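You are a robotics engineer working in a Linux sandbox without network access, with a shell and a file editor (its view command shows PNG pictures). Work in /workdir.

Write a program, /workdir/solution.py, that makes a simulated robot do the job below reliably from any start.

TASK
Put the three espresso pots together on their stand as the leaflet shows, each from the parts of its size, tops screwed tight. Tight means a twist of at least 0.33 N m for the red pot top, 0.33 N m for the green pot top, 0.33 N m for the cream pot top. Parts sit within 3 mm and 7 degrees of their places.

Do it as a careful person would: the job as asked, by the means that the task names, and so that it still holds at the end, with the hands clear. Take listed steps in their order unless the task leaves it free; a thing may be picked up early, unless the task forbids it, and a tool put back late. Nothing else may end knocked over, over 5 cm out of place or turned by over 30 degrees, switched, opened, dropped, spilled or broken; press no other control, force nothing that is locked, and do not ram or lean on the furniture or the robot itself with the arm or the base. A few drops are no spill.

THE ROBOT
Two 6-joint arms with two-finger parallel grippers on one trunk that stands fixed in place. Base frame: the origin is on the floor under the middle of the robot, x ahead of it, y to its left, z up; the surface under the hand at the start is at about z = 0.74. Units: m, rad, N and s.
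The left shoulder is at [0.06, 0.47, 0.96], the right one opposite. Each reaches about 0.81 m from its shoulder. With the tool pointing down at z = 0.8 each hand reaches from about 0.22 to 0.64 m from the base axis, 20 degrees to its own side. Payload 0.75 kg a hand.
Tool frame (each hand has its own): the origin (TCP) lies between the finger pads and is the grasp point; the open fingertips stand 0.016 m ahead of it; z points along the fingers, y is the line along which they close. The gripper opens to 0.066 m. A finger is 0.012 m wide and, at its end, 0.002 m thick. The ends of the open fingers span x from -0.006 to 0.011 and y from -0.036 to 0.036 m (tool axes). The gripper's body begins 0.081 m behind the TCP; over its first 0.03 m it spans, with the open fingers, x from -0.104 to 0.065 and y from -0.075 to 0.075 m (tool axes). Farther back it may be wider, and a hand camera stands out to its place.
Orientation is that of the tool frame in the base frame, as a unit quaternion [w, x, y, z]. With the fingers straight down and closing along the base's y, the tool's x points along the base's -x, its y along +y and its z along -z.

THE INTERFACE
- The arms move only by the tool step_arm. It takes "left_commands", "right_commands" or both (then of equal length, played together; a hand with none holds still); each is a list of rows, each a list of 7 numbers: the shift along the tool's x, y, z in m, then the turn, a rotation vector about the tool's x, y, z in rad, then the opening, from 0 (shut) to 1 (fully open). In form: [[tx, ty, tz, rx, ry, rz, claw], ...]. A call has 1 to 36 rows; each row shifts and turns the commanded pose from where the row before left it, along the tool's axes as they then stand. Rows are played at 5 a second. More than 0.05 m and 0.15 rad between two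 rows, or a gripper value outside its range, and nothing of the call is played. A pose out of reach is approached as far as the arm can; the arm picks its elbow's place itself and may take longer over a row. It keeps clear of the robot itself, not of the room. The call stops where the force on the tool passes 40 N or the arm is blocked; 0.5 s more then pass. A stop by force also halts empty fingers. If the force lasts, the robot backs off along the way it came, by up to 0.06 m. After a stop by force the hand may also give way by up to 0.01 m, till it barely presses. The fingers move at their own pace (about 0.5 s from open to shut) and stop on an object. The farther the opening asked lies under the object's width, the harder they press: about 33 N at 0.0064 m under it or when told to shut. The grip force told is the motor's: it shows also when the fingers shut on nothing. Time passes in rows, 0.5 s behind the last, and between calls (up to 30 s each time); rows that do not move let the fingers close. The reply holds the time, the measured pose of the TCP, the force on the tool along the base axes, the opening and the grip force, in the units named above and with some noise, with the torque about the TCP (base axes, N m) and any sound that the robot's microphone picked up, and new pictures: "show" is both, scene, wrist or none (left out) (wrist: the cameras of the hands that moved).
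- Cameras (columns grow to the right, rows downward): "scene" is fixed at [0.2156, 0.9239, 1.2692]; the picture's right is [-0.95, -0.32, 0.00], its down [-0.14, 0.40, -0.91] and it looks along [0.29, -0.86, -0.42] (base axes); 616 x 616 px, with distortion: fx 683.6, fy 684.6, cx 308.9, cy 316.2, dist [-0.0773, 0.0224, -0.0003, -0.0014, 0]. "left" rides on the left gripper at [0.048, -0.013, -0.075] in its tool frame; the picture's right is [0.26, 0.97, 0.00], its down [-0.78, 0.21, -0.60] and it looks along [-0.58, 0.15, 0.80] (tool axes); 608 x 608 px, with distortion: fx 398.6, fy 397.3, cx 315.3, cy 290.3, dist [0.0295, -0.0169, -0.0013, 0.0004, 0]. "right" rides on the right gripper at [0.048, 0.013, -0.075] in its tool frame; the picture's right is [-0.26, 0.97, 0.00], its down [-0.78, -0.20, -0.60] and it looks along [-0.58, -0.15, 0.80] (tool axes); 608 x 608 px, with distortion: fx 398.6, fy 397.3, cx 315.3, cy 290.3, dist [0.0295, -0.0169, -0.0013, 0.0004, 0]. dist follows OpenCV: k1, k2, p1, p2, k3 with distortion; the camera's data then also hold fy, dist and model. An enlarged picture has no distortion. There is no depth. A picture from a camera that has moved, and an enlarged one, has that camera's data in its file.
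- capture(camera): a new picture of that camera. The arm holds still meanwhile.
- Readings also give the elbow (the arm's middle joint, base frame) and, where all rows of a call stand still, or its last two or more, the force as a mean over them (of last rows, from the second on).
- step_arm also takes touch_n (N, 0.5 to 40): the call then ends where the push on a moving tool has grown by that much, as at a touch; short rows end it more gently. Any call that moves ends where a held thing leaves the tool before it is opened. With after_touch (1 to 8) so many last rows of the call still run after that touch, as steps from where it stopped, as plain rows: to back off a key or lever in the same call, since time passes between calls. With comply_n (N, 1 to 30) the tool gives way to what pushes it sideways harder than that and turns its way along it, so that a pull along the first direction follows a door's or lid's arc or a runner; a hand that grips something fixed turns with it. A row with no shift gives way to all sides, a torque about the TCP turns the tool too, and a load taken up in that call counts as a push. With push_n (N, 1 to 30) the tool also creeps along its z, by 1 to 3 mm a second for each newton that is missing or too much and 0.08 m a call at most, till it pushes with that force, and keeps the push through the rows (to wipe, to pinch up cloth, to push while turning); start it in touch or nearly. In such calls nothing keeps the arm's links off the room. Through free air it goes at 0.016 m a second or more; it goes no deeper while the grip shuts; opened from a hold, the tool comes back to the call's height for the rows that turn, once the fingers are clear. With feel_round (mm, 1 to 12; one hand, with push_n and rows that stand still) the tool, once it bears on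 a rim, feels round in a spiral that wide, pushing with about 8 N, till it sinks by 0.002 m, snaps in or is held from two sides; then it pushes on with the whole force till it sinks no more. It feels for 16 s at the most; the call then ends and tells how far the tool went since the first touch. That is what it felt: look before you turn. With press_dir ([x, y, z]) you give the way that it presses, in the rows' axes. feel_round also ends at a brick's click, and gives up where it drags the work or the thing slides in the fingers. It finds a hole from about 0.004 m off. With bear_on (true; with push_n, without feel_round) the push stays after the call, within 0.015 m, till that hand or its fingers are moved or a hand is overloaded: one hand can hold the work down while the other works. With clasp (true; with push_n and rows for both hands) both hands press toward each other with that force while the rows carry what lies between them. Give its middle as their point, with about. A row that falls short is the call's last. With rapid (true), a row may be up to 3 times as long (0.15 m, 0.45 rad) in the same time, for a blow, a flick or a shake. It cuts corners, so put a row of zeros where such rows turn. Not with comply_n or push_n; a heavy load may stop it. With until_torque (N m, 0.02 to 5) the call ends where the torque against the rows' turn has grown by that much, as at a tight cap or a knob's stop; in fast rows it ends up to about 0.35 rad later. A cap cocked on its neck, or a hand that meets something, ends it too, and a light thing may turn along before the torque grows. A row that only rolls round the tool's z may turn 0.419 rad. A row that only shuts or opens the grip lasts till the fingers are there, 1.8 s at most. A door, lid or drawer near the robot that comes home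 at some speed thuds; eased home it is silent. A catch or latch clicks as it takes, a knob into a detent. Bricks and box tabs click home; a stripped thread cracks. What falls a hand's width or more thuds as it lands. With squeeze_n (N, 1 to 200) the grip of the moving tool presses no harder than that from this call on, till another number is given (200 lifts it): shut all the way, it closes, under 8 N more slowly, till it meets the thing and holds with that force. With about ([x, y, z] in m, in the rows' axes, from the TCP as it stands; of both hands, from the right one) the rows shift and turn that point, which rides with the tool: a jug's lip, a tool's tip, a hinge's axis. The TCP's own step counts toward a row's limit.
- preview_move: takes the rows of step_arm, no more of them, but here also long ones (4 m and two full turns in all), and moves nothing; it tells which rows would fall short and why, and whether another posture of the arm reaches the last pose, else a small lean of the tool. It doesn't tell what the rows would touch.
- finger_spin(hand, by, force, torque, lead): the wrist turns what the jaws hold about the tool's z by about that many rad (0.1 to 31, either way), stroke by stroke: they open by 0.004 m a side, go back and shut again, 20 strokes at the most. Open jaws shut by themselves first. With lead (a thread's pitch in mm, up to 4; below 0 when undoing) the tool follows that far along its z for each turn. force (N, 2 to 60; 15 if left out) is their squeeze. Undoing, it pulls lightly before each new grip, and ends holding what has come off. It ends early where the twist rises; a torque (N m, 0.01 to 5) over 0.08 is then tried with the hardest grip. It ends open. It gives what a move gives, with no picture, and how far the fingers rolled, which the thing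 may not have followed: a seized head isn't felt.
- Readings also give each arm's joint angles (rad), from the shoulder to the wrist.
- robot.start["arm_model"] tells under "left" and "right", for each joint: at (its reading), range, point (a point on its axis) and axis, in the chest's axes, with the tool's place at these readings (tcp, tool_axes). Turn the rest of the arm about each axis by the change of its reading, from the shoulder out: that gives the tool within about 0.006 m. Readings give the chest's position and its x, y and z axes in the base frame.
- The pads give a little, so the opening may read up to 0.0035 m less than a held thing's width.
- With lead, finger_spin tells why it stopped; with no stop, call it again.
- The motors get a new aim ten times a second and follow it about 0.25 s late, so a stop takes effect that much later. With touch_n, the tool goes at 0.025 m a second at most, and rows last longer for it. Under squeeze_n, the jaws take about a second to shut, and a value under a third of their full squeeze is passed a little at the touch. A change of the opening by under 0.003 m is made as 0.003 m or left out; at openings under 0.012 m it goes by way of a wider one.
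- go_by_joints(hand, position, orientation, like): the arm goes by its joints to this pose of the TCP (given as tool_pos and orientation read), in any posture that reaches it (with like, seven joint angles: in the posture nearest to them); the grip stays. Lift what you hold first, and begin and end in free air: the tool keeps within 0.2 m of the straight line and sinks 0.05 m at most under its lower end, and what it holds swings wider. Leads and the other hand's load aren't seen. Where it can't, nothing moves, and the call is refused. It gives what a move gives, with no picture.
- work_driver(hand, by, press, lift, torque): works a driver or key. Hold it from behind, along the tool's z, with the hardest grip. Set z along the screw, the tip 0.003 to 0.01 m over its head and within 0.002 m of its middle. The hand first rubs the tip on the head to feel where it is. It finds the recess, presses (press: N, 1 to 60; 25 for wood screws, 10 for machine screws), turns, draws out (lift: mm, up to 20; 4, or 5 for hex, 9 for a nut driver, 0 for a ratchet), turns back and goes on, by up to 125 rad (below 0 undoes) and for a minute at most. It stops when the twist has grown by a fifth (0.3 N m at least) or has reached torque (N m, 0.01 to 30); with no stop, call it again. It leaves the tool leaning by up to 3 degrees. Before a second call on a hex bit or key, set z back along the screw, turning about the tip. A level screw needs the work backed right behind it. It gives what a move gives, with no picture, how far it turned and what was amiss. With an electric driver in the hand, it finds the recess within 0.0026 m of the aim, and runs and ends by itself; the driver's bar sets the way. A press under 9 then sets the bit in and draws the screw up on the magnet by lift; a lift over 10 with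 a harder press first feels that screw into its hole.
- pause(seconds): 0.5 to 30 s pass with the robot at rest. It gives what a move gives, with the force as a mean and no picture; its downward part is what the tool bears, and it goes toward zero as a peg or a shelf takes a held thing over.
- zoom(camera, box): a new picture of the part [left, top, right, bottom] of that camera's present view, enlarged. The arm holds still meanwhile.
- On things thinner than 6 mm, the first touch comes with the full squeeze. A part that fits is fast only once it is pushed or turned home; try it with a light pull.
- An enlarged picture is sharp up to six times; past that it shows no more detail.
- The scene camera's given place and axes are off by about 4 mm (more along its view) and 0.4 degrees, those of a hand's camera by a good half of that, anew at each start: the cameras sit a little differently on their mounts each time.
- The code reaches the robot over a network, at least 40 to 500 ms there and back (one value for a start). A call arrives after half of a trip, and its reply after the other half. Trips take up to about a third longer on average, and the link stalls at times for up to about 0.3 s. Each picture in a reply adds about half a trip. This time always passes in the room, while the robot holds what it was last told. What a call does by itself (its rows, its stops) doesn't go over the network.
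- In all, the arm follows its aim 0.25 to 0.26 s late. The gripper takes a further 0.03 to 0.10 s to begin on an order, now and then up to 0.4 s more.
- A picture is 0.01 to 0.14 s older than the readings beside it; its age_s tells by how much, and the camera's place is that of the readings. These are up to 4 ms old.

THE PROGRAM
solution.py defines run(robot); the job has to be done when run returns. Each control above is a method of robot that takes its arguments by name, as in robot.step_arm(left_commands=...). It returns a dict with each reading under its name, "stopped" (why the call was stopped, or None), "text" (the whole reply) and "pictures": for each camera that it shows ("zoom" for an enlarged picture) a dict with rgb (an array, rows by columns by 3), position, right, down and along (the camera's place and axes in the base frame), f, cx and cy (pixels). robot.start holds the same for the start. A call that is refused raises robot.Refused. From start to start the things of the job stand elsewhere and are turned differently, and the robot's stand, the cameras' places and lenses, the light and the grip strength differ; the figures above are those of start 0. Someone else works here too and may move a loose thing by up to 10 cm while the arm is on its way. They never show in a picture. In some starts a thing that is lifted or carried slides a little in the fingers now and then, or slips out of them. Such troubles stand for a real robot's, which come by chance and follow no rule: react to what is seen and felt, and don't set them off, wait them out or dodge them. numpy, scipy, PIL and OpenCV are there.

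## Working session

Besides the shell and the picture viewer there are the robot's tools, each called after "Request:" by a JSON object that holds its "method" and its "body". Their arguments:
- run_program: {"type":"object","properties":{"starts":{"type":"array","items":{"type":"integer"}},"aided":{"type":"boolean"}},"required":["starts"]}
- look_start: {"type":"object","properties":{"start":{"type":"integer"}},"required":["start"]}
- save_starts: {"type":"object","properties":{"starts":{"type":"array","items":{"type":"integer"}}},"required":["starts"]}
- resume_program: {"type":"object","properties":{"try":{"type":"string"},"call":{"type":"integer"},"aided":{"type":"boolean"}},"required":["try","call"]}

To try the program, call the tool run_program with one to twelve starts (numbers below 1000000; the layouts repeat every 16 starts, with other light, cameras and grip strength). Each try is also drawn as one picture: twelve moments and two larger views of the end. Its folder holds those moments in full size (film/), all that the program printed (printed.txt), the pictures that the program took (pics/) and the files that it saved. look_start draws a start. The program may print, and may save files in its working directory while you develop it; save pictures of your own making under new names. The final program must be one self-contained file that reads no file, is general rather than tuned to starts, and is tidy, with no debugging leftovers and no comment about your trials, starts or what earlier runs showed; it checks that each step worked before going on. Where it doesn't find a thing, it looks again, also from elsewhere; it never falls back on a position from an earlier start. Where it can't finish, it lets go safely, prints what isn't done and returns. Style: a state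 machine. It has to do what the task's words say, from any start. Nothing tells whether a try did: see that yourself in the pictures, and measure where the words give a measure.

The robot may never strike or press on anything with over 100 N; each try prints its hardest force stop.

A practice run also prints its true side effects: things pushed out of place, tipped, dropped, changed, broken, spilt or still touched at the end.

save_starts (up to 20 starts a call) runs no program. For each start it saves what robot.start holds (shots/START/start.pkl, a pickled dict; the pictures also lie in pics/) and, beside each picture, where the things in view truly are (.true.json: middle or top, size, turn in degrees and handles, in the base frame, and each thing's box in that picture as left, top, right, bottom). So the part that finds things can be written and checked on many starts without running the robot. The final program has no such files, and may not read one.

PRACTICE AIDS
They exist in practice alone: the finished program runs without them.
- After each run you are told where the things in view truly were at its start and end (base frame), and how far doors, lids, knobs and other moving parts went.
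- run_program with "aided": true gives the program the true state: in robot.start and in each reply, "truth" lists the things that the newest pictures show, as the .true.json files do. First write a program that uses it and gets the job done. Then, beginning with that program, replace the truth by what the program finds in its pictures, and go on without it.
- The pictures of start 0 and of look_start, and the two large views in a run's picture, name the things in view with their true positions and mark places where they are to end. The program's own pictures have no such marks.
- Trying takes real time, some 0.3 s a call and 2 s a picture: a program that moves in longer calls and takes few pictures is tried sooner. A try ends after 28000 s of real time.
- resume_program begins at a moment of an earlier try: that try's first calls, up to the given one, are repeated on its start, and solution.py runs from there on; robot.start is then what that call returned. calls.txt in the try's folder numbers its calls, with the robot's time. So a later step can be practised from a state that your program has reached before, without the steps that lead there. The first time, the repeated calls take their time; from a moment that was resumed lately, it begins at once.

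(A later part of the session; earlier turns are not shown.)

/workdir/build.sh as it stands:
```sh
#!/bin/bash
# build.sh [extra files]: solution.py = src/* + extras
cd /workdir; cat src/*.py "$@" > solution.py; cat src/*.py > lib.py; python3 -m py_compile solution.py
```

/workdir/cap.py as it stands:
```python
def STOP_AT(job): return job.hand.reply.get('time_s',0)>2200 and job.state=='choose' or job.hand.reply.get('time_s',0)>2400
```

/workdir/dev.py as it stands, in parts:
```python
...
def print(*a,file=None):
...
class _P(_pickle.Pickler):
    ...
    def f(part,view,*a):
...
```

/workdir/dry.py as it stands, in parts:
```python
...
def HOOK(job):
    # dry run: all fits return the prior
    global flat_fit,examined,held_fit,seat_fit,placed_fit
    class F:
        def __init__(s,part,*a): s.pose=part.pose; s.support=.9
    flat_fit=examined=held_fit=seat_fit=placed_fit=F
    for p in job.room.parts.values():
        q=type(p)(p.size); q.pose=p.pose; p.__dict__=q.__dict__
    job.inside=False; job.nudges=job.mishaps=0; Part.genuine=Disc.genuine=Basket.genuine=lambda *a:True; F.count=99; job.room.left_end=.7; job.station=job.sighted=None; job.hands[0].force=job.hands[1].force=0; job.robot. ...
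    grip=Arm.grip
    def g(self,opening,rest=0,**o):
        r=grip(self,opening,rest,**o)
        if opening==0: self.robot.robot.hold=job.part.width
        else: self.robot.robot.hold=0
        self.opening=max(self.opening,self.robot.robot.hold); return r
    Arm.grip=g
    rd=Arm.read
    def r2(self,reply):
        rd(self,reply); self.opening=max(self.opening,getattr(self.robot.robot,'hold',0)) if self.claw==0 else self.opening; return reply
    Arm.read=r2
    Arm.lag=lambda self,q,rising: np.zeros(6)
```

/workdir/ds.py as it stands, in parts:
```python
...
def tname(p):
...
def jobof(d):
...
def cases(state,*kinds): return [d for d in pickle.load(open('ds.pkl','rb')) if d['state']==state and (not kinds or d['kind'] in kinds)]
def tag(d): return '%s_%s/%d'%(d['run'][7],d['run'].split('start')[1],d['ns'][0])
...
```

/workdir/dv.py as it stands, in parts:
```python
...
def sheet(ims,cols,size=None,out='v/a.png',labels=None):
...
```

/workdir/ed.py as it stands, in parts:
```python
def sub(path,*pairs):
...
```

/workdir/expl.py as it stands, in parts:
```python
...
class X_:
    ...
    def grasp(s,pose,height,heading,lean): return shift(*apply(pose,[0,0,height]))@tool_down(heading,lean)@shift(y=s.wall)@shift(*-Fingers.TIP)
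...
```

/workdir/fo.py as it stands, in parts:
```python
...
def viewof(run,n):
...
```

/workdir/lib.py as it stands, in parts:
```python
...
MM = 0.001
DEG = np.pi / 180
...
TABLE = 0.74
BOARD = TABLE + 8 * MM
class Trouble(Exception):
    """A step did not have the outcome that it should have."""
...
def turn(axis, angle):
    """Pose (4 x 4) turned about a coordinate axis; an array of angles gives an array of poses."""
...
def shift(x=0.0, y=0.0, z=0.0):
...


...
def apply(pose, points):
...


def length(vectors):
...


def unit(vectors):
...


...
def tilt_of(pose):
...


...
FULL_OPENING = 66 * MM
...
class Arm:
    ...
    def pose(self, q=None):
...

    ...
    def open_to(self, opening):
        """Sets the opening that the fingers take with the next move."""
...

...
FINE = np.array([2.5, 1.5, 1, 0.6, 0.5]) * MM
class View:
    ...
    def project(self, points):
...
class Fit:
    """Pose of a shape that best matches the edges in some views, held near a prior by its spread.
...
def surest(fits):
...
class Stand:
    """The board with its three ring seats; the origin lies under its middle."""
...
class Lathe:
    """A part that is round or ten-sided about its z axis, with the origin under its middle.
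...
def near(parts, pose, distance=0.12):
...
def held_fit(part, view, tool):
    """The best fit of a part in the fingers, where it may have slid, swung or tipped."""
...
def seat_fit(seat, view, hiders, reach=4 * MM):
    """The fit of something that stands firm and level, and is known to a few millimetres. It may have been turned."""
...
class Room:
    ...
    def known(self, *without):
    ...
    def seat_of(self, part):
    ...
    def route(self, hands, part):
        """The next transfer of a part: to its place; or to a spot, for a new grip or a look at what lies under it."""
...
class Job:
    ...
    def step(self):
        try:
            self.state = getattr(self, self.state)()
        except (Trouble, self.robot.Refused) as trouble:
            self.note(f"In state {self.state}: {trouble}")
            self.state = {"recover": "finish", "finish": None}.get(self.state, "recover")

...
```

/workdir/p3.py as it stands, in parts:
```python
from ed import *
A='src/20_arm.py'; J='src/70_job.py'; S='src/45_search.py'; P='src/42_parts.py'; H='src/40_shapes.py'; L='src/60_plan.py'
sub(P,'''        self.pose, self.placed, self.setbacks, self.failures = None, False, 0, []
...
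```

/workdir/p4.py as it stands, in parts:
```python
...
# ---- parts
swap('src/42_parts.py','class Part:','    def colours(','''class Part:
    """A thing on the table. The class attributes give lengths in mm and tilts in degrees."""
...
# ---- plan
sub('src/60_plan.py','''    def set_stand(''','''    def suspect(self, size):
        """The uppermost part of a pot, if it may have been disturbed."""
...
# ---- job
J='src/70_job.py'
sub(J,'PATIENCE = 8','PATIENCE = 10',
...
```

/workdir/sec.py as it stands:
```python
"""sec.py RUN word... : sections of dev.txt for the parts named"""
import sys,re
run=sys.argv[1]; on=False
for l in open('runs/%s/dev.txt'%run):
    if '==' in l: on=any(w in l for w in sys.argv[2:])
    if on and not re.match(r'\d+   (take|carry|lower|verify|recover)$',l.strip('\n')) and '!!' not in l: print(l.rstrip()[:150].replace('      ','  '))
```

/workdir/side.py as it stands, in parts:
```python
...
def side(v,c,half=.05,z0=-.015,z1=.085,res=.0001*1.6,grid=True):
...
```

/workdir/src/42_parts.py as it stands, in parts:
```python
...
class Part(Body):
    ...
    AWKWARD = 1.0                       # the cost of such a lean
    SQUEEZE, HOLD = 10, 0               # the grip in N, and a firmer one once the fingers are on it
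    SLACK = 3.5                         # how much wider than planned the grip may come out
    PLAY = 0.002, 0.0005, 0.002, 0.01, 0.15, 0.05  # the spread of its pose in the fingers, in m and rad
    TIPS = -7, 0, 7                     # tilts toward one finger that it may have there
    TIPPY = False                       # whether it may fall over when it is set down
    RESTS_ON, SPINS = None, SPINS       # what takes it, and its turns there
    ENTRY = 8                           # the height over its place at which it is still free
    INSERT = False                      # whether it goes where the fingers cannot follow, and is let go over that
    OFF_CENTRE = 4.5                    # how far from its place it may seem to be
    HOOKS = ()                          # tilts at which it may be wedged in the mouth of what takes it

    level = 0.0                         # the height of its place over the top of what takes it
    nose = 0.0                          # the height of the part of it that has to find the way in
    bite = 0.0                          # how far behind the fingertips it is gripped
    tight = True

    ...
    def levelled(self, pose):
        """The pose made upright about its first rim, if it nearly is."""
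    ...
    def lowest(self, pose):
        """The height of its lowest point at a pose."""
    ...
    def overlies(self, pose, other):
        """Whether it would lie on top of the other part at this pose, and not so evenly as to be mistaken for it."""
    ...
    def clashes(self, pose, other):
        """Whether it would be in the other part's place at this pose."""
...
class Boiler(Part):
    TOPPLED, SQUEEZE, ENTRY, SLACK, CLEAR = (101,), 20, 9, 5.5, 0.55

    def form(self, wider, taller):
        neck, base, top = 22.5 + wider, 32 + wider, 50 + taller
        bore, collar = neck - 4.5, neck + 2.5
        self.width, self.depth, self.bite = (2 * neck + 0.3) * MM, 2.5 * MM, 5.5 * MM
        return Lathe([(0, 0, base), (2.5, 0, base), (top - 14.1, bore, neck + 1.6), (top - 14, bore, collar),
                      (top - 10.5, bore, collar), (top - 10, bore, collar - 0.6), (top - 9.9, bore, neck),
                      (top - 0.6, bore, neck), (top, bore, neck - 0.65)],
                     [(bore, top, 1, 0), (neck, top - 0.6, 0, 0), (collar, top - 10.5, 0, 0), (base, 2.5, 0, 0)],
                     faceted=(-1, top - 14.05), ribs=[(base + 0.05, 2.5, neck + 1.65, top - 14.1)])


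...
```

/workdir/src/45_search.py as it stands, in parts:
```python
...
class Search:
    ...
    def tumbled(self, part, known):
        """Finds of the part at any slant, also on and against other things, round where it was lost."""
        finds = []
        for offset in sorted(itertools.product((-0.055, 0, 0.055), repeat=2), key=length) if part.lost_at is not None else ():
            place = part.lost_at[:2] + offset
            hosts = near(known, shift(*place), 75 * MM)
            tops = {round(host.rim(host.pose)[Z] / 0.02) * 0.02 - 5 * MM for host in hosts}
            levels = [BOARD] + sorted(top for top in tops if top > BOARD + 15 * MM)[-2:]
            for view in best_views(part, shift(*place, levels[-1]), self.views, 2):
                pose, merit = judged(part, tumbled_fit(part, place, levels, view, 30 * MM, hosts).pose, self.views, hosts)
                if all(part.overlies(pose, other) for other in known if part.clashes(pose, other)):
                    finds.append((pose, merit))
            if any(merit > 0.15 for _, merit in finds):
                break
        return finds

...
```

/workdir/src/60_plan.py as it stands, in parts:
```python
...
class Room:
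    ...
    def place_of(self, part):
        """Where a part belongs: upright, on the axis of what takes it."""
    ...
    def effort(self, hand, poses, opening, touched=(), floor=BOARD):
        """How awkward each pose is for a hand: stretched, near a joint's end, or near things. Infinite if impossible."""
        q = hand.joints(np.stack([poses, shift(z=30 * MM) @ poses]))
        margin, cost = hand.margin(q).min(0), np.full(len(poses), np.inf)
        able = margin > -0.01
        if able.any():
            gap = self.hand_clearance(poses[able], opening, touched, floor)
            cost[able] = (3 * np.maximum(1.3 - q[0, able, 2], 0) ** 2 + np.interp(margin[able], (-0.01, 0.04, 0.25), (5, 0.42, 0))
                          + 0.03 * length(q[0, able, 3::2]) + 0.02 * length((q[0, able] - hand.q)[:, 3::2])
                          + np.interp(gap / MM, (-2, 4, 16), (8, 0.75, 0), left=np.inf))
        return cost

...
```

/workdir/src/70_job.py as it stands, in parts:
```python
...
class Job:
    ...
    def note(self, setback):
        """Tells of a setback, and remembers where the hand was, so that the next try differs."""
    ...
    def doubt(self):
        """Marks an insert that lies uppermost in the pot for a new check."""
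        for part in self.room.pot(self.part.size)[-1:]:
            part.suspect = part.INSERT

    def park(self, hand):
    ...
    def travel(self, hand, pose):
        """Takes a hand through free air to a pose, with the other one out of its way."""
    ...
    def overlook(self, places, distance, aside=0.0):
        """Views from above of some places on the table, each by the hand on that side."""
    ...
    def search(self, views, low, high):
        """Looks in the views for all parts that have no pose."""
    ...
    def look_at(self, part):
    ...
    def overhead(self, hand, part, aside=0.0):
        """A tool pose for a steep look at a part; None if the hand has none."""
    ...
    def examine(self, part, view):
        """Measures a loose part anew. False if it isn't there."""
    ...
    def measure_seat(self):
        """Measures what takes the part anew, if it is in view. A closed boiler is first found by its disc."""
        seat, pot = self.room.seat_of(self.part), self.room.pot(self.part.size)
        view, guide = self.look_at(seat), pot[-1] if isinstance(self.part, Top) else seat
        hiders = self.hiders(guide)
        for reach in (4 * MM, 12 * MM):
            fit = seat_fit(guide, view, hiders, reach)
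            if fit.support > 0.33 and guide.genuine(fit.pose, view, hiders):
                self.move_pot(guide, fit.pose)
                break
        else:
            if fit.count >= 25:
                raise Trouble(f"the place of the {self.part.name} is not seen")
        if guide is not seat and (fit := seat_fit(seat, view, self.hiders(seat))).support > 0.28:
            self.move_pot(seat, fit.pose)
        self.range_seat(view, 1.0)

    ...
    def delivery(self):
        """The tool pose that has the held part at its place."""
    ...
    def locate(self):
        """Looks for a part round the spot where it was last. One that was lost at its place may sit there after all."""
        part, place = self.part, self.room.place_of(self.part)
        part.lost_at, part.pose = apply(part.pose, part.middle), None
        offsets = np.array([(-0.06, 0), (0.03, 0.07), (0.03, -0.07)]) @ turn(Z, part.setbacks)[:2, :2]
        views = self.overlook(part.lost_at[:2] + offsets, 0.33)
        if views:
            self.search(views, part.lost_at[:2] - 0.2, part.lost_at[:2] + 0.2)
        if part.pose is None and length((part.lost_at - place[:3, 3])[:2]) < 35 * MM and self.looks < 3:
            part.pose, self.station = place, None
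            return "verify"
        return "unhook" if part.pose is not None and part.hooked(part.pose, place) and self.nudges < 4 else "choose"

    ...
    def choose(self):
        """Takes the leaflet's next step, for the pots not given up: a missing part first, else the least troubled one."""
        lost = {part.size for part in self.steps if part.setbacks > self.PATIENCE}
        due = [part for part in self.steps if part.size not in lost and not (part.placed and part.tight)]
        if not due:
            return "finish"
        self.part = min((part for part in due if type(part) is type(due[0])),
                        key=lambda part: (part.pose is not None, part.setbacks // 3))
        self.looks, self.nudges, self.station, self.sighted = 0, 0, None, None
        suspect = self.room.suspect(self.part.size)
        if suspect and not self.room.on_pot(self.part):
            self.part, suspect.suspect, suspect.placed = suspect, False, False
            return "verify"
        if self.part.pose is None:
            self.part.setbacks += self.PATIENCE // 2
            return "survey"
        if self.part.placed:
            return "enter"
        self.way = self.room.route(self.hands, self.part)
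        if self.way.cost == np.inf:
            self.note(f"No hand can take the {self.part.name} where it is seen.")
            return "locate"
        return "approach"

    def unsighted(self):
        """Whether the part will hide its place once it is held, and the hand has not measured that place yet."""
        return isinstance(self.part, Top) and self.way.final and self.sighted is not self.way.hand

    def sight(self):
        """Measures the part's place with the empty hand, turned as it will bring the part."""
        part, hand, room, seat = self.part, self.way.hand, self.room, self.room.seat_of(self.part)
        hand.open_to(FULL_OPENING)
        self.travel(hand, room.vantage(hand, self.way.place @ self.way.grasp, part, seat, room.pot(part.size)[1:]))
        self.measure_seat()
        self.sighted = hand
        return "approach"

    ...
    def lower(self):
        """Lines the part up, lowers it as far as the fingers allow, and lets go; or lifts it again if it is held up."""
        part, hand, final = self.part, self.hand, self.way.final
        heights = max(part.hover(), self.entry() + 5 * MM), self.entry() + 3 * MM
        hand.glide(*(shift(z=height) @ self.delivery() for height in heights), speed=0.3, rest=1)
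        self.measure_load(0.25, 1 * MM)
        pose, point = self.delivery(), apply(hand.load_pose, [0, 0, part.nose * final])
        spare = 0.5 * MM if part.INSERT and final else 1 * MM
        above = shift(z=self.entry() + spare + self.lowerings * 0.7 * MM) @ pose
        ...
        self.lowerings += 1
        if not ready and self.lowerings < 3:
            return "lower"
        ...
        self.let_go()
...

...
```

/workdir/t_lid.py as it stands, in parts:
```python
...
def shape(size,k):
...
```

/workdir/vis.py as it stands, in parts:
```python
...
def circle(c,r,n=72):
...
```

```bash
cd /workdir; cat v3a.txt | tail -3; for r in runs/050_*; do echo "$r $(python3 sec.py ${r#runs/} 'boiler' | grep -E 'approach|sink|open' | sed -E 's/.*approach (\w+) boiler (\w+) cost (\S+) final (\w+) pitch (\S+).*/\n   \1 \2 \4 p\5/; s/ *sink [0-9]+ [0-9]+ (\[[^]]*\]).*/\1/; s/ *open (\S+) of (\S+)/o\1/' | tr '\n' ' ' | sed 's/    /\n  /g')"; done
```

```text
9_74/116 s0       T   1.4   0.0 t0   F  0.4   3.8 t1.2 good choose
0_80/153 s1       T   1.6   3.0 t6   F  5.6   3.0 t5.1 bad  choose
0_88/224 s1       T   1.2   2.0 t3   F  0.9   2.5 t3.1 bad  choose
runs/050_start80 
  small left True p0.25 o44.9 [0.4, -1.0, 3.0]
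   medium left True p1.05 o53.1 [-0.2, -1.6, 6.5] [0.8, -1.6, 6.7] [-0.1, -1.0, 6.4]
   medium right True p0.05 o53.5 [0.7, 0.7, 1.6]
   large left True p0.75 o61.1 [1.8, -0.5, 1.3] 
runs/050_start81 
  small left True p0.00 o45.2 [-0.7, 0.1, 1.9]
   medium left True p0.00 o53.3 [1.2, -2.0, 2.2]
   large left True p0.10 o61.4 [0.8, -0.8, 2.4] 
runs/050_start82 
  small left True p1.00
   medium left True p0.70 o53.0 [-0.2, -0.3, 6.3] [0.6, -0.4, 6.2] [1.6, -1.6, 2.4]
   large left True p0.25 o61.4 [0.4, 0.3, 2.3] 
runs/050_start83 
  medium left True p0.55 o53.6 [-0.3, -1.5, 6.4] [1.1, -1.5, 6.5] [0.4, -1.4, 2.9]
   large left True p0.65 o61.6 [-0.1, 0.2, 1.4] 
runs/050_start85 
  small left True p0.00 o44.8 [0.7, -0.2, 1.8]
   medium left True p0.35 o53.2 [0.0, 0.0, 3.2]
   large left True p0.50 o60.8 [2.3, -1.1, 7.0] [0.4, 0.7, 3.2] 
runs/050_start86 
  small left False p0.40 o44.9 [0.9, -0.8, 2.4]
   small right True p0.70 o44.7 [-0.1, 0.3, 7.2] [1.6, 0.7, 7.7] [0.9, 0.7, 6.7]
   medium left True p0.80 o52.8 [0.3, 0.2, 1.5]
   large left True p0.70 o61.4 [0.1, 0.4, 1.4] 
runs/050_start87 
  small left True p0.25 o44.8 [1.6, -1.0, 2.1]
   medium left True p0.75 o53.2 [0.6, -0.6, 1.2]
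   large left True p0.75
   large left True p0.75 o61.2 [-0.8, -0.2, 2.7] 
runs/050_start88 
  small left True p0.70 o45.2 [1.1, -1.3, 2.7]
   medium left True p0.90 o57.4 [0.3, -3.5, 8.8] [-1.0, 1.4, 4.5] [-0.1, -0.9, 5.0]
   medium right True p0.45 o53.5 [0.8, 0.5, 3.1]
   large left True p0.40 o61.7 [1.2, -1.4, 2.8] 
runs/050_start89 
  small left True p0.25 o44.9 [0.1, -0.7, 2.8]
   medium left True p0.65 o53.4 [-0.2, -0.3, 7.9] [-0.1, 0.8, 6.9] [1.7, -2.2, 8.0]
   medium right True p0.65 o53.2 [0.2, 1.7, 5.3] [0.5, 2.0, 1.6]
   large left True p0.75 o60.7 [0.4, -0.7, 2.8] 
runs/050_start90 
  small left True p0.40 o45.1 [1.8, -1.4, 3.8]
   medium left True p0.85 o52.5 [1.1, -0.5, 1.5]
   large right True p0.60 o61.2 [1.9, 1.0, 1.2] 
runs/050_start91 
  small left True p0.75 o44.8 [0.3, -0.6, 1.9]
   medium left True p1.00 o53.2 [1.1, -1.4, 8.6] [0.9, -0.6, 8.3] [0.8, -2.5, 9.7]
   medium right True p0.90 o57.4 [0.1, -1.1, 1.9]
   large left True p0.45 o60.9 [1.4, -1.5, 6.5] [2.0, -1.8, 4.1] 
runs/050_start93 
  small left True p0.05 o44.8 [-0.4, 0.7, 1.9]
   medium left True p0.50 o52.8 [0.5, -1.0, 7.4] [0.7, -1.9, 2.9]
   large left True p0.60 o60.8 [0.3, -0.1, 3.2] 
```

```bash
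cd /workdir; cat > k5.py <<'E'
from ds import *
rows=[]
for d in cases('carry','Boiler'):
    if not d['run'].startswith(('runs/050','runs/049')) or len(d['ns'])<2: continue
    j=jobof(d); p=j.part; room=j.room; hand=j.hand
    if not j.way.final: continue
    v,w=viewof(d['run'],d['ns'][0]),viewof(d['run'],d['ns'][1]); T=d['T']
    p.pose=v.tool@hand.load_pose; f=held_fit(p,v,v.tool); p.pose=f.pose
    seat=room.seat_of(p); g=seat_fit(seat,w,near(room.known(),seat.pose,.2))
    b=T['pot stand']; tseat=apply(shift(*b[0][:2],TABLE)@turn(Z,b[3]*DEG),Stand.SEATS[p.size]); tb=T[tname(p)][0]
    eb=apply(f.pose,[0,0,p.shape.height/2])-tb; es=g.pose[:3,3]-tseat
    ray=unit((seat.pose[:3,3]-w.eye)*[1,1,0]); ac=np.cross([0,0,1],ray); up=unit(w.eye-seat.pose[:3,3])[2]
    e=(es-eb)*1e3; pitch=np.arccos(-j.way.grasp[2,2])
    print('%-9s'%tag(d),p.size,hand.side[0],'p%.2f up %.2f'%(pitch,up),'held s%.2f'%f.support,'ring n%d s%.2f'%(g.count,g.support),'err along %.1f across %.1f z %.1f'%(e@ray,e@ac,e[2]),'| held z %.1f'%(eb[2]*1e3),'ray %.1f %.1f'%tuple(ray[:2]),flush=True)
E
timeout 500 python3 k5.py | sort -k4,4
```

```text
0_81/114  1 l p0.00 up 0.91 held s0.61 ring n59 s0.80 err along -0.6 across 0.8 z -0.8 | held z 0.9 ray 1.0 0.3
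0_81/88   0 l p0.00 up 0.90 held s0.56 ring n72 s0.66 err along 1.1 across 0.9 z -2.0 | held z 1.9 ray 1.0 0.3
0_85/89   0 l p0.00 up 0.92 held s0.56 ring n65 s0.70 err along 1.7 across 0.6 z -2.3 | held z 2.3 ray 0.9 0.4
9_69/87   0 l p0.00 up 0.91 held s0.55 ring n66 s0.69 err along 0.6 across 0.2 z -2.1 | held z 2.3 ray 0.9 0.4
9_79/163  2 l p0.00 up 0.90 held s0.56 ring n43 s0.72 err along -0.6 across -1.4 z 0.1 | held z 0.0 ray 0.9 0.4
0_80/167  1 r p0.05 up 0.87 held s0.55 ring n55 s0.69 err along -2.0 across 0.1 z -1.4 | held z 1.2 ray 1.0 -0.3
0_93/86   0 l p0.05 up 0.87 held s0.57 ring n83 s0.74 err along 0.4 across 0.9 z -2.1 | held z 2.4 ray 1.0 0.2
9_77/88   0 l p0.05 up 0.87 held s0.54 ring n81 s0.73 err along 0.0 across 0.3 z -1.1 | held z 1.3 ray 1.0 0.2
0_81/147  2 l p0.10 up 0.92 held s0.56 ring n44 s0.73 err along -0.1 across 0.8 z -2.4 | held z 2.4 ray 1.0 0.2
9_79/90   0 l p0.20 up 0.85 held s0.53 ring n58 s0.64 err along 0.2 across -1.1 z -2.5 | held z 2.7 ray 1.0 -0.2
0_80/88   0 l p0.25 up 0.83 held s0.56 ring n60 s0.69 err along 0.3 across -0.7 z -2.8 | held z 2.9 ray 1.0 -0.2
0_82/175  2 l p0.25 up 0.85 held s0.53 ring n39 s0.60 err along -0.2 across 0.3 z -1.4 | held z 1.4 ray 1.0 -0.1
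0_87/89   0 l p0.25 up 0.81 held s0.54 ring n72 s0.71 err along 0.6 across 0.6 z -2.7 | held z 2.7 ray 1.0 0.2
0_89/93   0 l p0.25 up 0.88 held s0.53 ring n66 s0.74 err along -0.2 across -0.1 z -1.4 | held z 1.6 ray 1.0 0.2
9_71/87   0 l p0.25 up 0.79 held s0.52 ring n75 s0.70 err along 0.5 across 0.6 z -2.3 | held z 2.3 ray 1.0 0.2
9_73/89   0 l p0.25 up 0.88 held s0.58 ring n72 s0.70 err along 0.4 across 0.0 z -2.8 | held z 2.8 ray 1.0 0.2
9_71/120  0 l p0.30 up 0.80 held s0.50 ring n68 s0.79 err along 1.5 across 0.5 z -1.7 | held z 1.8 ray -0.1 -1.0
9_68/160  1 r p0.35 up 0.81 held s0.51 ring n70 s0.63 err along 1.2 across 0.6 z -2.7 | held z 3.4 ray 1.0 -0.1
9_76/88   0 l p0.35 up 0.78 held s0.51 ring n80 s0.71 err along -0.1 across -0.0 z -1.8 | held z 1.8 ray 1.0 0.1
0_85/125  1 l p0.40 up 0.83 held s0.52 ring n40 s0.78 err along -0.2 across -0.1 z -1.7 | held z 1.7 ray -0.0 -1.0
0_88/265  2 l p0.40 up 0.83 held s0.56 ring n31 s0.67 err along 2.7 across 2.0 z -1.4 | held z 1.4 ray -0.0 -1.0
0_90/89   0 l p0.40 up 0.78 held s0.52 ring n54 s0.62 err along 1.1 across -1.0 z -2.1 | held z 2.0 ray 1.0 -0.1
9_69/116  1 l p0.40 up 0.80 held s0.50 ring n42 s0.62 err along 0.9 across -0.3 z -2.4 | held z 2.5 ray 0.9 -0.5
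9_72/177  2 l p0.40 up 0.82 held s0.50 ring n35 s0.67 err along 2.5 across 1.6 z 0.0 | held z -0.0 ray 0.0 -1.0
9_74/89   0 l p0.40 up 0.78 held s0.51 ring n53 s0.47 err along 1.0 across -0.1 z -2.5 | held z 2.3 ray 1.0 -0.1
0_88/236  1 r p0.45 up 0.82 held s0.50 ring n43 s0.78 err along 1.8 across -0.3 z -3.2 | held z 3.2 ray 1.0 -0.1
0_91/202  2 l p0.45 up 0.84 held s0.50 ring n34 s0.69 err along 1.0 across -1.7 z -1.0 | held z 1.0 ray 1.0 -0.2
9_68/186  2 r p0.45 up 0.81 held s0.55 ring n38 s0.77 err along 2.0 across 0.7 z -1.8 | held z 1.8 ray 0.9 0.3
9_75/166  2 l p0.45 up 0.78 held s0.51 ring n34 s0.61 err along 1.2 across -0.7 z -1.7 | held z 1.7 ray 1.0 -0.1
0_85/155  2 l p0.50 up 0.85 held s0.56 ring n24 s0.69 err along 0.9 across -0.4 z -2.6 | held z 2.6 ray 1.0 -0.2
0_93/116  1 l p0.50 up 0.78 held s0.53 ring n40 s0.78 err along 1.7 across -0.5 z -1.9 | held z 1.9 ray 1.0 -0.2
9_69/143  2 l p0.50 up 0.84 held s0.51 ring n26 s0.70 err along 1.5 across -0.5 z -0.9 | held z 0.9 ray 1.0 -0.2
9_77/124  1 l p0.50 up 0.77 held s0.48 ring n35 s0.63 err along 0.5 across 0.1 z -1.6 | held z 1.6 ray 0.9 -0.5
9_78/93   0 l p0.50 up 0.76 held s0.52 ring n34 s0.69 err along 1.5 across -0.3 z -1.4 | held z 1.4 ray 0.6 -0.8
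9_79/112  1 l p0.50 up 0.78 held s0.52 ring n38 s0.76 err along 2.0 across -1.1 z -1.3 | held z 1.4 ray 1.0 -0.3
0_83/373  1 l p0.55 up 0.71 held s0.51 ring n58 s0.65 err along 1.9 across -0.8 z -1.9 | held z 2.1 ray 1.0 0.2
0_90/140  2 r p0.60 up 0.75 held s0.54 ring n24 s0.70 err along -0.3 across 1.9 z -0.4 | held z 0.4 ray 1.0 0.1
0_93/153  2 l p0.60 up 0.81 held s0.53 ring n21 s0.65 err along 1.0 across -0.8 z -1.4 | held z 1.4 ray 1.0 -0.1
9_74/156  2 r p0.60 up 0.75 held s0.55 ring n24 s0.61 err along 3.4 across 1.3 z -1.5 | held z 1.5 ray 0.9 0.5
9_77/156  2 l p0.60 up 0.81 held s0.55 ring n22 s0.67 err along 1.3 across -0.2 z -0.7 | held z 0.7 ray 1.0 -0.1
0_83/429  2 l p0.65 up 0.72 held s0.52 ring n29 s0.72 err along 1.6 across 1.5 z -1.1 | held z 1.2 ray 1.0 -0.2
0_86/114  0 r p0.65 up 0.68 held s0.50 ring n74 s0.48 err along 4.7 across 0.9 z -0.6 | held z 1.3 ray 1.0 -0.2
0_89/123  1 l p0.65 up 0.72 held s0.53 ring n29 s0.67 err along 2.9 across -0.2 z -1.8 | held z 1.9 ray 0.9 -0.5
0_89/170  1 r p0.65 up 0.71 held s0.49 ring n32 s0.69 err along 2.2 across 0.3 z 0.2 | held z -0.1 ray 1.0 0.1
9_70/114  0 r p0.65 up 0.67 held s0.52 ring n77 s0.68 err along 0.9 across -0.8 z 0.0 | held z -0.0 ray 1.0 -0.2
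9_73/117  1 l p0.65 up 0.71 held s0.55 ring n33 s0.65 err along -0.4 across -0.3 z -0.4 | held z 0.5 ray 0.8 -0.5
0_82/112  1 l p0.70 up 0.72 held s0.52 ring n32 s0.74 err along 1.8 across -1.0 z -1.2 | held z 1.3 ray 1.0 -0.2
0_86/196  2 l p0.70 up 0.71 held s0.56 ring n22 s0.65 err along 1.4 across 0.8 z -0.3 | held z 0.3 ray 0.9 -0.5
0_88/134  0 l p0.70 up 0.68 held s0.55 ring n34 s0.71 err along -1.0 across 0.6 z 0.4 | held z -0.3 ray 0.8 -0.5
9_70/185  2 l p0.70 up 0.71 held s0.56 ring n19 s0.65 err along 1.3 across 0.2 z -0.4 | held z 0.3 ray 0.9 -0.5
9_71/180  1 r p0.70 up 0.68 held s0.59 ring n40 s0.72 err along -0.3 across 0.5 z 0.4 | held z -0.3 ray 1.0 0.2
9_72/88   0 l p0.70 up 0.67 held s0.55 ring n43 s0.67 err along 0.6 across 0.5 z -1.0 | held z 1.0 ray 0.8 -0.5
9_76/174  2 r p0.70 up 0.72 held s0.56 ring n21 s0.67 err along 2.7 across 1.9 z -1.1 | held z 1.1 ray 0.9 0.5
0_80/200  2 l p0.75 up 0.69 held s0.61 ring n20 s0.66 err along -0.3 across -0.3 z -0.6 | held z 0.6 ray 0.9 -0.5
0_87/117  1 l p0.75 up 0.67 held s0.55 ring n31 s0.73 err along 1.5 across 0.1 z -1.8 | held z 1.8 ray 1.0 -0.1
0_87/160  2 l p0.75 up 0.72 held s0.58 ring n21 s0.62 err along -0.6 across 0.1 z -0.2 | held z 0.2 ray 1.0 -0.1
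0_89/215  2 l p0.75 up 0.68 held s0.53 ring n9 s0.44 err along 1.8 across -0.7 z -1.5 | held z 1.5 ray 0.9 -0.3
0_91/86   0 l p0.75 up 0.65 held s0.56 ring n36 s0.61 err along 1.8 across 0.4 z -1.0 | held z 0.9 ray 0.9 -0.5
9_71/146  1 l p0.75 up 0.67 held s0.56 ring n21 s0.61 err along -2.0 across 0.5 z -0.3 | held z 0.3 ray 0.9 -0.5
9_71/205  2 l p0.75 up 0.75 held s0.61 ring n18 s0.63 err along -1.4 across -0.4 z -0.1 | held z 0.1 ray 1.0 -0.1
9_73/147  2 l p0.75 up 0.75 held s0.55 ring n21 s0.65 err along -0.2 across 0.7 z -0.4 | held z 0.4 ray 1.0 -0.2
9_75/90   0 l p0.75 up 0.65 held s0.56 ring n35 s0.60 err along 1.5 across -0.7 z -0.8 | held z 0.8 ray 0.9 -0.5
9_76/140  1 l p0.75 up 0.67 held s0.60 ring n26 s0.70 err along -0.5 across 0.8 z 0.4 | held z -0.3 ray 0.9 -0.5
0_86/166  1 l p0.80 up 0.66 held s0.64 ring n26 s0.69 err along -0.1 across 1.0 z 0.5 | held z -0.5 ray 0.9 -0.5
9_70/161  1 l p0.80 up 0.65 held s0.61 ring n28 s0.73 err along -0.0 across 0.3 z -0.2 | held z 0.2 ray 1.0 -0.1
0_90/113  1 l p0.85 up 0.67 held s0.64 ring n21 s0.65 err along 0.5 across 0.9 z 0.3 | held z -0.3 ray 0.8 -0.6
9_68/90   0 l p0.85 up 0.60 held s0.64 ring n30 s0.59 err along -0.7 across -0.5 z 0.6 | held z -0.7 ray 0.7 -0.8
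9_74/128  1 l p0.85 up 0.66 held s0.61 ring n27 s0.66 err along -0.8 across 0.9 z 0.5 | held z -0.5 ray 0.8 -0.6
9_78/127  1 r p0.85 up 0.63 held s0.64 ring n30 s0.74 err along -0.0 across 0.3 z -0.5 | held z 0.5 ray 0.2 -1.0
0_88/169  1 l p0.90 up 0.66 held s0.65 ring n22 s0.66 err along 3.0 across 0.3 z -0.3 | held z 0.3 ray 0.8 -0.5
9_72/144  1 l p0.90 up 0.63 held s0.66 ring n24 s0.70 err along 0.1 across 0.1 z -0.9 | held z 0.8 ray 0.8 -0.6
9_78/157  2 r p0.90 up 0.69 held s0.64 ring n16 s0.61 err along 1.8 across 1.0 z -0.1 | held z 0.1 ray 0.7 0.7
0_91/176  1 r p0.95 up 0.63 held s0.66 ring n22 s0.68 err along -0.8 across -0.6 z 0.3 | held z -0.4 ray 0.8 0.5
0_80/115  1 l p1.00 up 0.57 held s0.55 ring n16 s0.61 err along 0.7 across -0.3 z -0.7 | held z 0.7 ray 1.0 -0.1
0_91/115  1 l p1.00 up 0.58 held s0.63 ring n18 s0.56 err along -4.4 across 2.1 z -0.8 | held z 0.8 ray 1.0 -0.1
9_75/138  1 l p1.00 up 0.56 held s0.58 ring n18 s0.64 err along 1.9 across -1.3 z -1.3 | held z 1.3 ray 1.0 -0.1
```

```bash
cd /workdir; cat > k6.py <<'E'
from ds import *
ims=[];lab=[]
for d in cases('carry','Boiler'):
    if tag(d) not in('0_87/89','0_93/116'): continue
    j=jobof(d); p=j.part; hand=j.hand; v=viewof(d['run'],d['ns'][0]); p.pose=v.tool@hand.load_pose; f=held_fit(p,v,v.tool)
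    im=v.rgb.copy(); o=f.outlines[0]
    for u in v.project(apply(f.pose,o.local)): cv2.circle(im,(int(u[0]*16),int(u[1]*16)),16,(255,0,0),-1,cv2.LINE_AA,4)
    ims.append(im); lab.append(tag(d))
sheet(ims,2,760,labels=lab)
E
python3 k6.py
```

```text
(no output)
```

View /workdir/v/a.png

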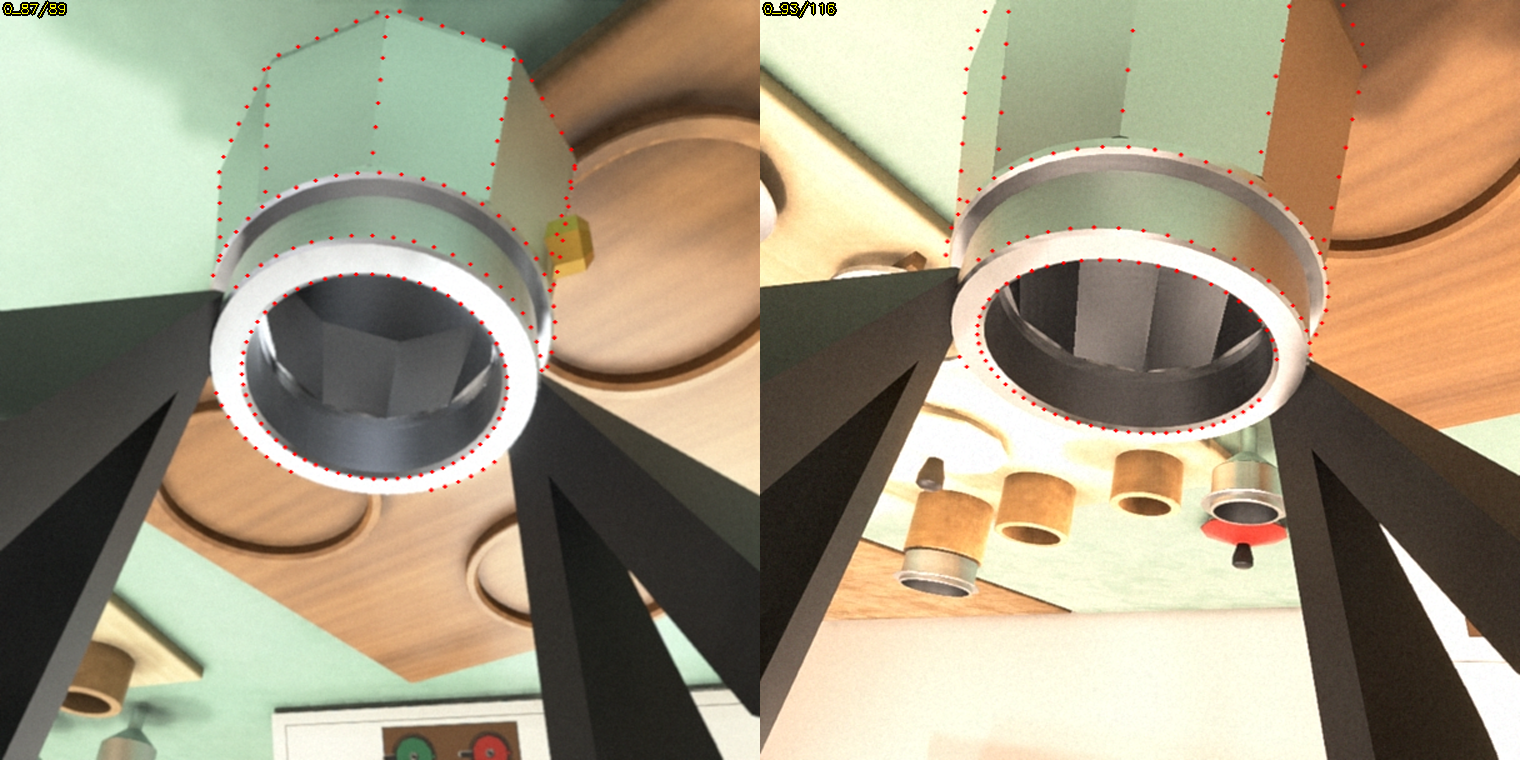

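```bash
cd /workdir; cat > k7.py <<'E'
from ds import *
import itertools
C=[]
for d in cases('carry','Boiler'):
    if not d['run'].startswith(('runs/050',)) or len(d['ns'])<2: continue
    j=jobof(d); p=j.part; v=viewof(d['run'],d['ns'][0]); pose=v.tool@j.hand.load_pose; p.pose=pose; f=held_fit(p,v,v.tool)
    C.append((p.size,v,f.pose,d['T'][tname(p)][0]))
def form(size,base,bz,waist,wz,collar=2.5,cz=10.5,bore=4.5):
    wider,taller=4*size,8*size
    neck,base,top=22.5+wider,base+wider,50+taller; bore,collar=neck-bore,neck+collar
    return Lathe([(0,0,base),(bz,0,base),(top-14.1,bore,neck+waist),(top-14,bore,collar),(top-10.5,bore,collar),(top-10,bore,collar-0.6),(top-9.9,bore,neck),(top-0.6,bore,neck),(top,bore,neck-0.65)],
      [(bore,top,1,0),(neck,top-0.6,0,0),(collar,top-cz,0,0),(base,bz,0,0)],faceted=(-1,top-14.05),ribs=[(base+0.05,bz,neck+waist+.05,top-14.1)])
def ev(*a,**k):
    S=[form(s,*a,**k) for s in range(3)]; out=[]
    for size,v,pose,tb in C:
        ray=unit(apply(pose,[0,0,S[size].height])-v.eye)
        f=surest(Fit(S[size],shift(*ray*r*MM)@pose,[.003,.003,.003,.05,.05,.05],[v],FINE[2:]) for r in(0,1.5,3))
        out.append((f.support,(apply(f.pose,[0,0,S[size].height/2])-tb)[2]*1e3))
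    o=np.array(out); print(a,k,'sup %.3f z %.2f sd %.2f'%(o[:,0].mean(),o[:,1].mean(),o[:,1].std()),flush=True)
for base,bz in itertools.product((32,32.5,33),(1,2.5,4)): ev(base,bz,1.6,0)
for w in (1,2.2,2.5): ev(32.5,2.5,w,0)
E
timeout 500 python3 k7.py
```

```text
(32, 1, 1.6, 0) {} sup 0.558 z 1.08 sd 1.00
(32, 2.5, 1.6, 0) {} sup 0.564 z 1.05 sd 1.01
(32, 4, 1.6, 0) {} sup 0.561 z 1.07 sd 0.96
(32.5, 1, 1.6, 0) {} sup 0.555 z 1.09 sd 0.98
(32.5, 2.5, 1.6, 0) {} sup 0.557 z 1.06 sd 0.94
(32.5, 4, 1.6, 0) {} sup 0.554 z 1.01 sd 0.98
(33, 1, 1.6, 0) {} sup 0.549 z 1.04 sd 0.95
(33, 2.5, 1.6, 0) {} sup 0.543 z 1.01 sd 0.94
(33, 4, 1.6, 0) {} sup 0.541 z 1.06 sd 0.94
(32.5, 2.5, 1, 0) {} sup 0.550 z 1.08 sd 0.95
(32.5, 2.5, 2.2, 0) {} sup 0.571 z 1.08 sd 0.93
(32.5, 2.5, 2.5, 0) {} sup 0.579 z 1.07 sd 0.91
```

```bash
cd /workdir; python3 - <<'E'
from ed import *
sub('src/42_parts.py','''    INSERT = False   ''','''    AIMS = 0, 0, 0                      # how much nearer to the camera it is aimed at each try to lower it there
    INSERT = False   ''','''    TOPPLED, SQUEEZE, ENTRY, SLACK, CLEAR = (101,), 20, 9, 5.5, 0.55
''','''    TOPPLED, SQUEEZE, ENTRY, SLACK, CLEAR, AIMS = (101,), 20, 9, 5.5, 0.55, (0.7, 2.2, -1, 1)
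''')
sub('src/70_job.py','''        pose, point = self.delivery(), apply(hand.load_pose, [0, 0, part.nose * final])
''','''        nearer = unit(((hand.pose() @ hand.mount) - part.pose)[:3, 3] * [1, 1, 0]) * part.AIMS[self.lowerings] * MM
        pose, point = shift(*nearer) @ self.delivery(), apply(hand.load_pose, [0, 0, part.nose * final])
''','if not ready and self.lowerings < 3:','if not ready and self.lowerings < len(part.AIMS):',
'''        """Looks for a part round the spot where it was last. One that was lost at its place may sit there after all."""
        part, place = self.part, self.room.place_of(self.part)
        part.lost_at, part.pose = apply(part.pose, part.middle), None
''','''        """Looks for a part round the spot where it was last. One that was lost at its place may sit there after all."""
        part, place = self.part, self.room.place_of(self.part)
        part.lost_at, part.pose = apply(part.pose, part.middle), None
        at_home = length((part.lost_at - place[:3, 3])[:2]) < 35 * MM and self.looks < 3
''','''        offsets = np.array([(-0.06, 0), (0.03, 0.07), (0.03, -0.07)]) @ turn(Z, part.setbacks)[:2, :2]
        views = self.overlook(part.lost_at[:2] + offsets, 0.33)
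        if views:
            self.search(views, part.lost_at[:2] - 0.2, part.lost_at[:2] + 0.2)
        if part.pose is None and length((part.lost_at - place[:3, 3])[:2]) < 35 * MM and self.looks < 3:
''','''        offsets = np.array([(-0.06, 0), (0.03, 0.07), (0.03, -0.07)]) @ turn(Z, part.setbacks)[:2, :2]
        views = [] if at_home and not self.looks else self.overlook(part.lost_at[:2] + offsets, 0.33)
        if views:
            self.search(views, part.lost_at[:2] - 0.2, part.lost_at[:2] + 0.2)
        if part.pose is None and at_home:
''','''            self.note(f"No hand can take the {self.part.name} where it is seen.")
            return "locate"
        return "approach"
''','''            self.note(f"No hand can take the {self.part.name} where it is seen.")
            return "inspect" if self.part.setbacks % 3 else "locate"
        return "approach"

    def inspect(self):
        """Measures a part that seems out of reach from close above."""
        part, hand = self.part, self.hands[int(self.part.pose[Y, 3] < 0)]
        pose = self.overhead(hand, part, 0.3 * (part.setbacks % 3 - 1))
        if pose is not None:
            hand.open_to(FULL_OPENING)
            self.travel(hand, pose)
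            if self.examine(part, self.look_at(part)):
                part.pose = part.levelled(part.pose)
                return "choose"
        return "locate"
''','''            part.suspect = part.INSERT
''','''            part.suspect |= part.INSERT
''','''        else:
            if fit.count >= 25:
                raise Trouble(f"the place of the {self.part.name} is not seen")
''','''        else:
            if fit.count >= 25:
                guide.suspect = self.mishaps > 0 and not isinstance(guide, Top)
                raise Trouble(f"the place of the {self.part.name} is not seen")
''')
sub('src/60_plan.py','np.interp(gap / MM, (-2, 4, 16), (8, 0.75, 0), left=np.inf)','np.interp(gap / MM, (-7, -2, 4, 16), (30, 8, 0.75, 0), left=np.inf)')
sub('src/45_search.py','''                if all(part.overlies(pose, other) for other in known if part.clashes(pose, other)):
''','''                unstable = tilt_of(pose) > 115 * DEG and part.lowest(pose) > BOARD + 15 * MM
                if not unstable and all(part.overlies(pose, other) for other in known if part.clashes(pose, other)):
''')
E
grep -n "mishaps" src/70_job.py; grep -n "floor, -1" src/60_plan.py
```

```text
28:        self.looks, self.mishaps, self.lowerings, self.nudges = 0, 0, 0, 0
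124:                guide.suspect = self.mishaps > 0 and not isinstance(guide, Top)
142:        if self.mishaps > 2:
146:        if fit.support < least and self.mishaps < 2:
389:        self.origin, self.mishaps = part.pose, 0
580:        if hand.load and self.holds() and self.mishaps < 4:
582:            self.mishaps += 1
583:            if self.mishaps > 1:
70:        return np.where(fingers[..., Z].min(-1) < floor, -1, least)
```

```bash
cd /workdir; python3 - <<'E'
from ed import *
sub('src/70_job.py','''                guide.suspect = self.mishaps > 0 and not isinstance(guide, Top)
''','''                if isinstance(guide, Boiler):
                    guide.suspect = self.mishaps > 0
''','except (Trouble, self.robot.Refused) as trouble:','except (Trouble, ValueError, self.robot.Refused) as trouble:')
sub('dry.py','job.inside=False;','job.inside=False; job.hands[0].balance=job.hands[1].balance=np.ones(3); globals()["ranged_fit"]=F;')
E
./build.sh dev.py dry.py; rm -rf /tmp/mock; time timeout 500 python3 mock.py 041_start0 77; grep -E ">>|Error|Trace" /tmp/mock/dev.txt | head -20; grep -c "==" /tmp/mock/dev.txt; tail -5 /tmp/mock/dev.txt | cut -c1-150
cat > k8.py <<'E'
from ds import *
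import lib
# inspect / locate paths on a stored far basket
j=jobof(dict(ck='runs/050_start80/ck0225_locate.pkl')); p=j.part
print(j.overhead(j.hands[1],p,0.3) is not None, j.room.route(j.hands,p).cost)
j=jobof(dict(ck='runs/049_start71/ck0221_locate.pkl')); p=j.part
print(j.room.route(j.hands,p).cost)
E
python3 k8.py
```

```text
24
      settled 883 884 True [-0.1, 0.1, -3.3]
      sink 884 887 [-0.2, -0.0, -0.9] q [ 0.77  0.67  1.19 -0.12  0.66  0.26]
889   verify
      offset [0.0, 0.0, 0.0] choose True True TRUE [-70.0, -741.0, -73.0] tilt 0 yaw -91.0 (-814)
891   finish
True inf
18.971925085875345
real	0m14.809s
user	0m14.689s
sys	0m0.566s
```

```bash
cd /workdir; ./build.sh dev.py cap.py; rm -rf src_c16; cp -r src src_c16; df -h /workdir | tail -1; du -sh runs | tail -1
```

```text
/dev/vda        252G   13G   69G  16% /
12G	runs
```

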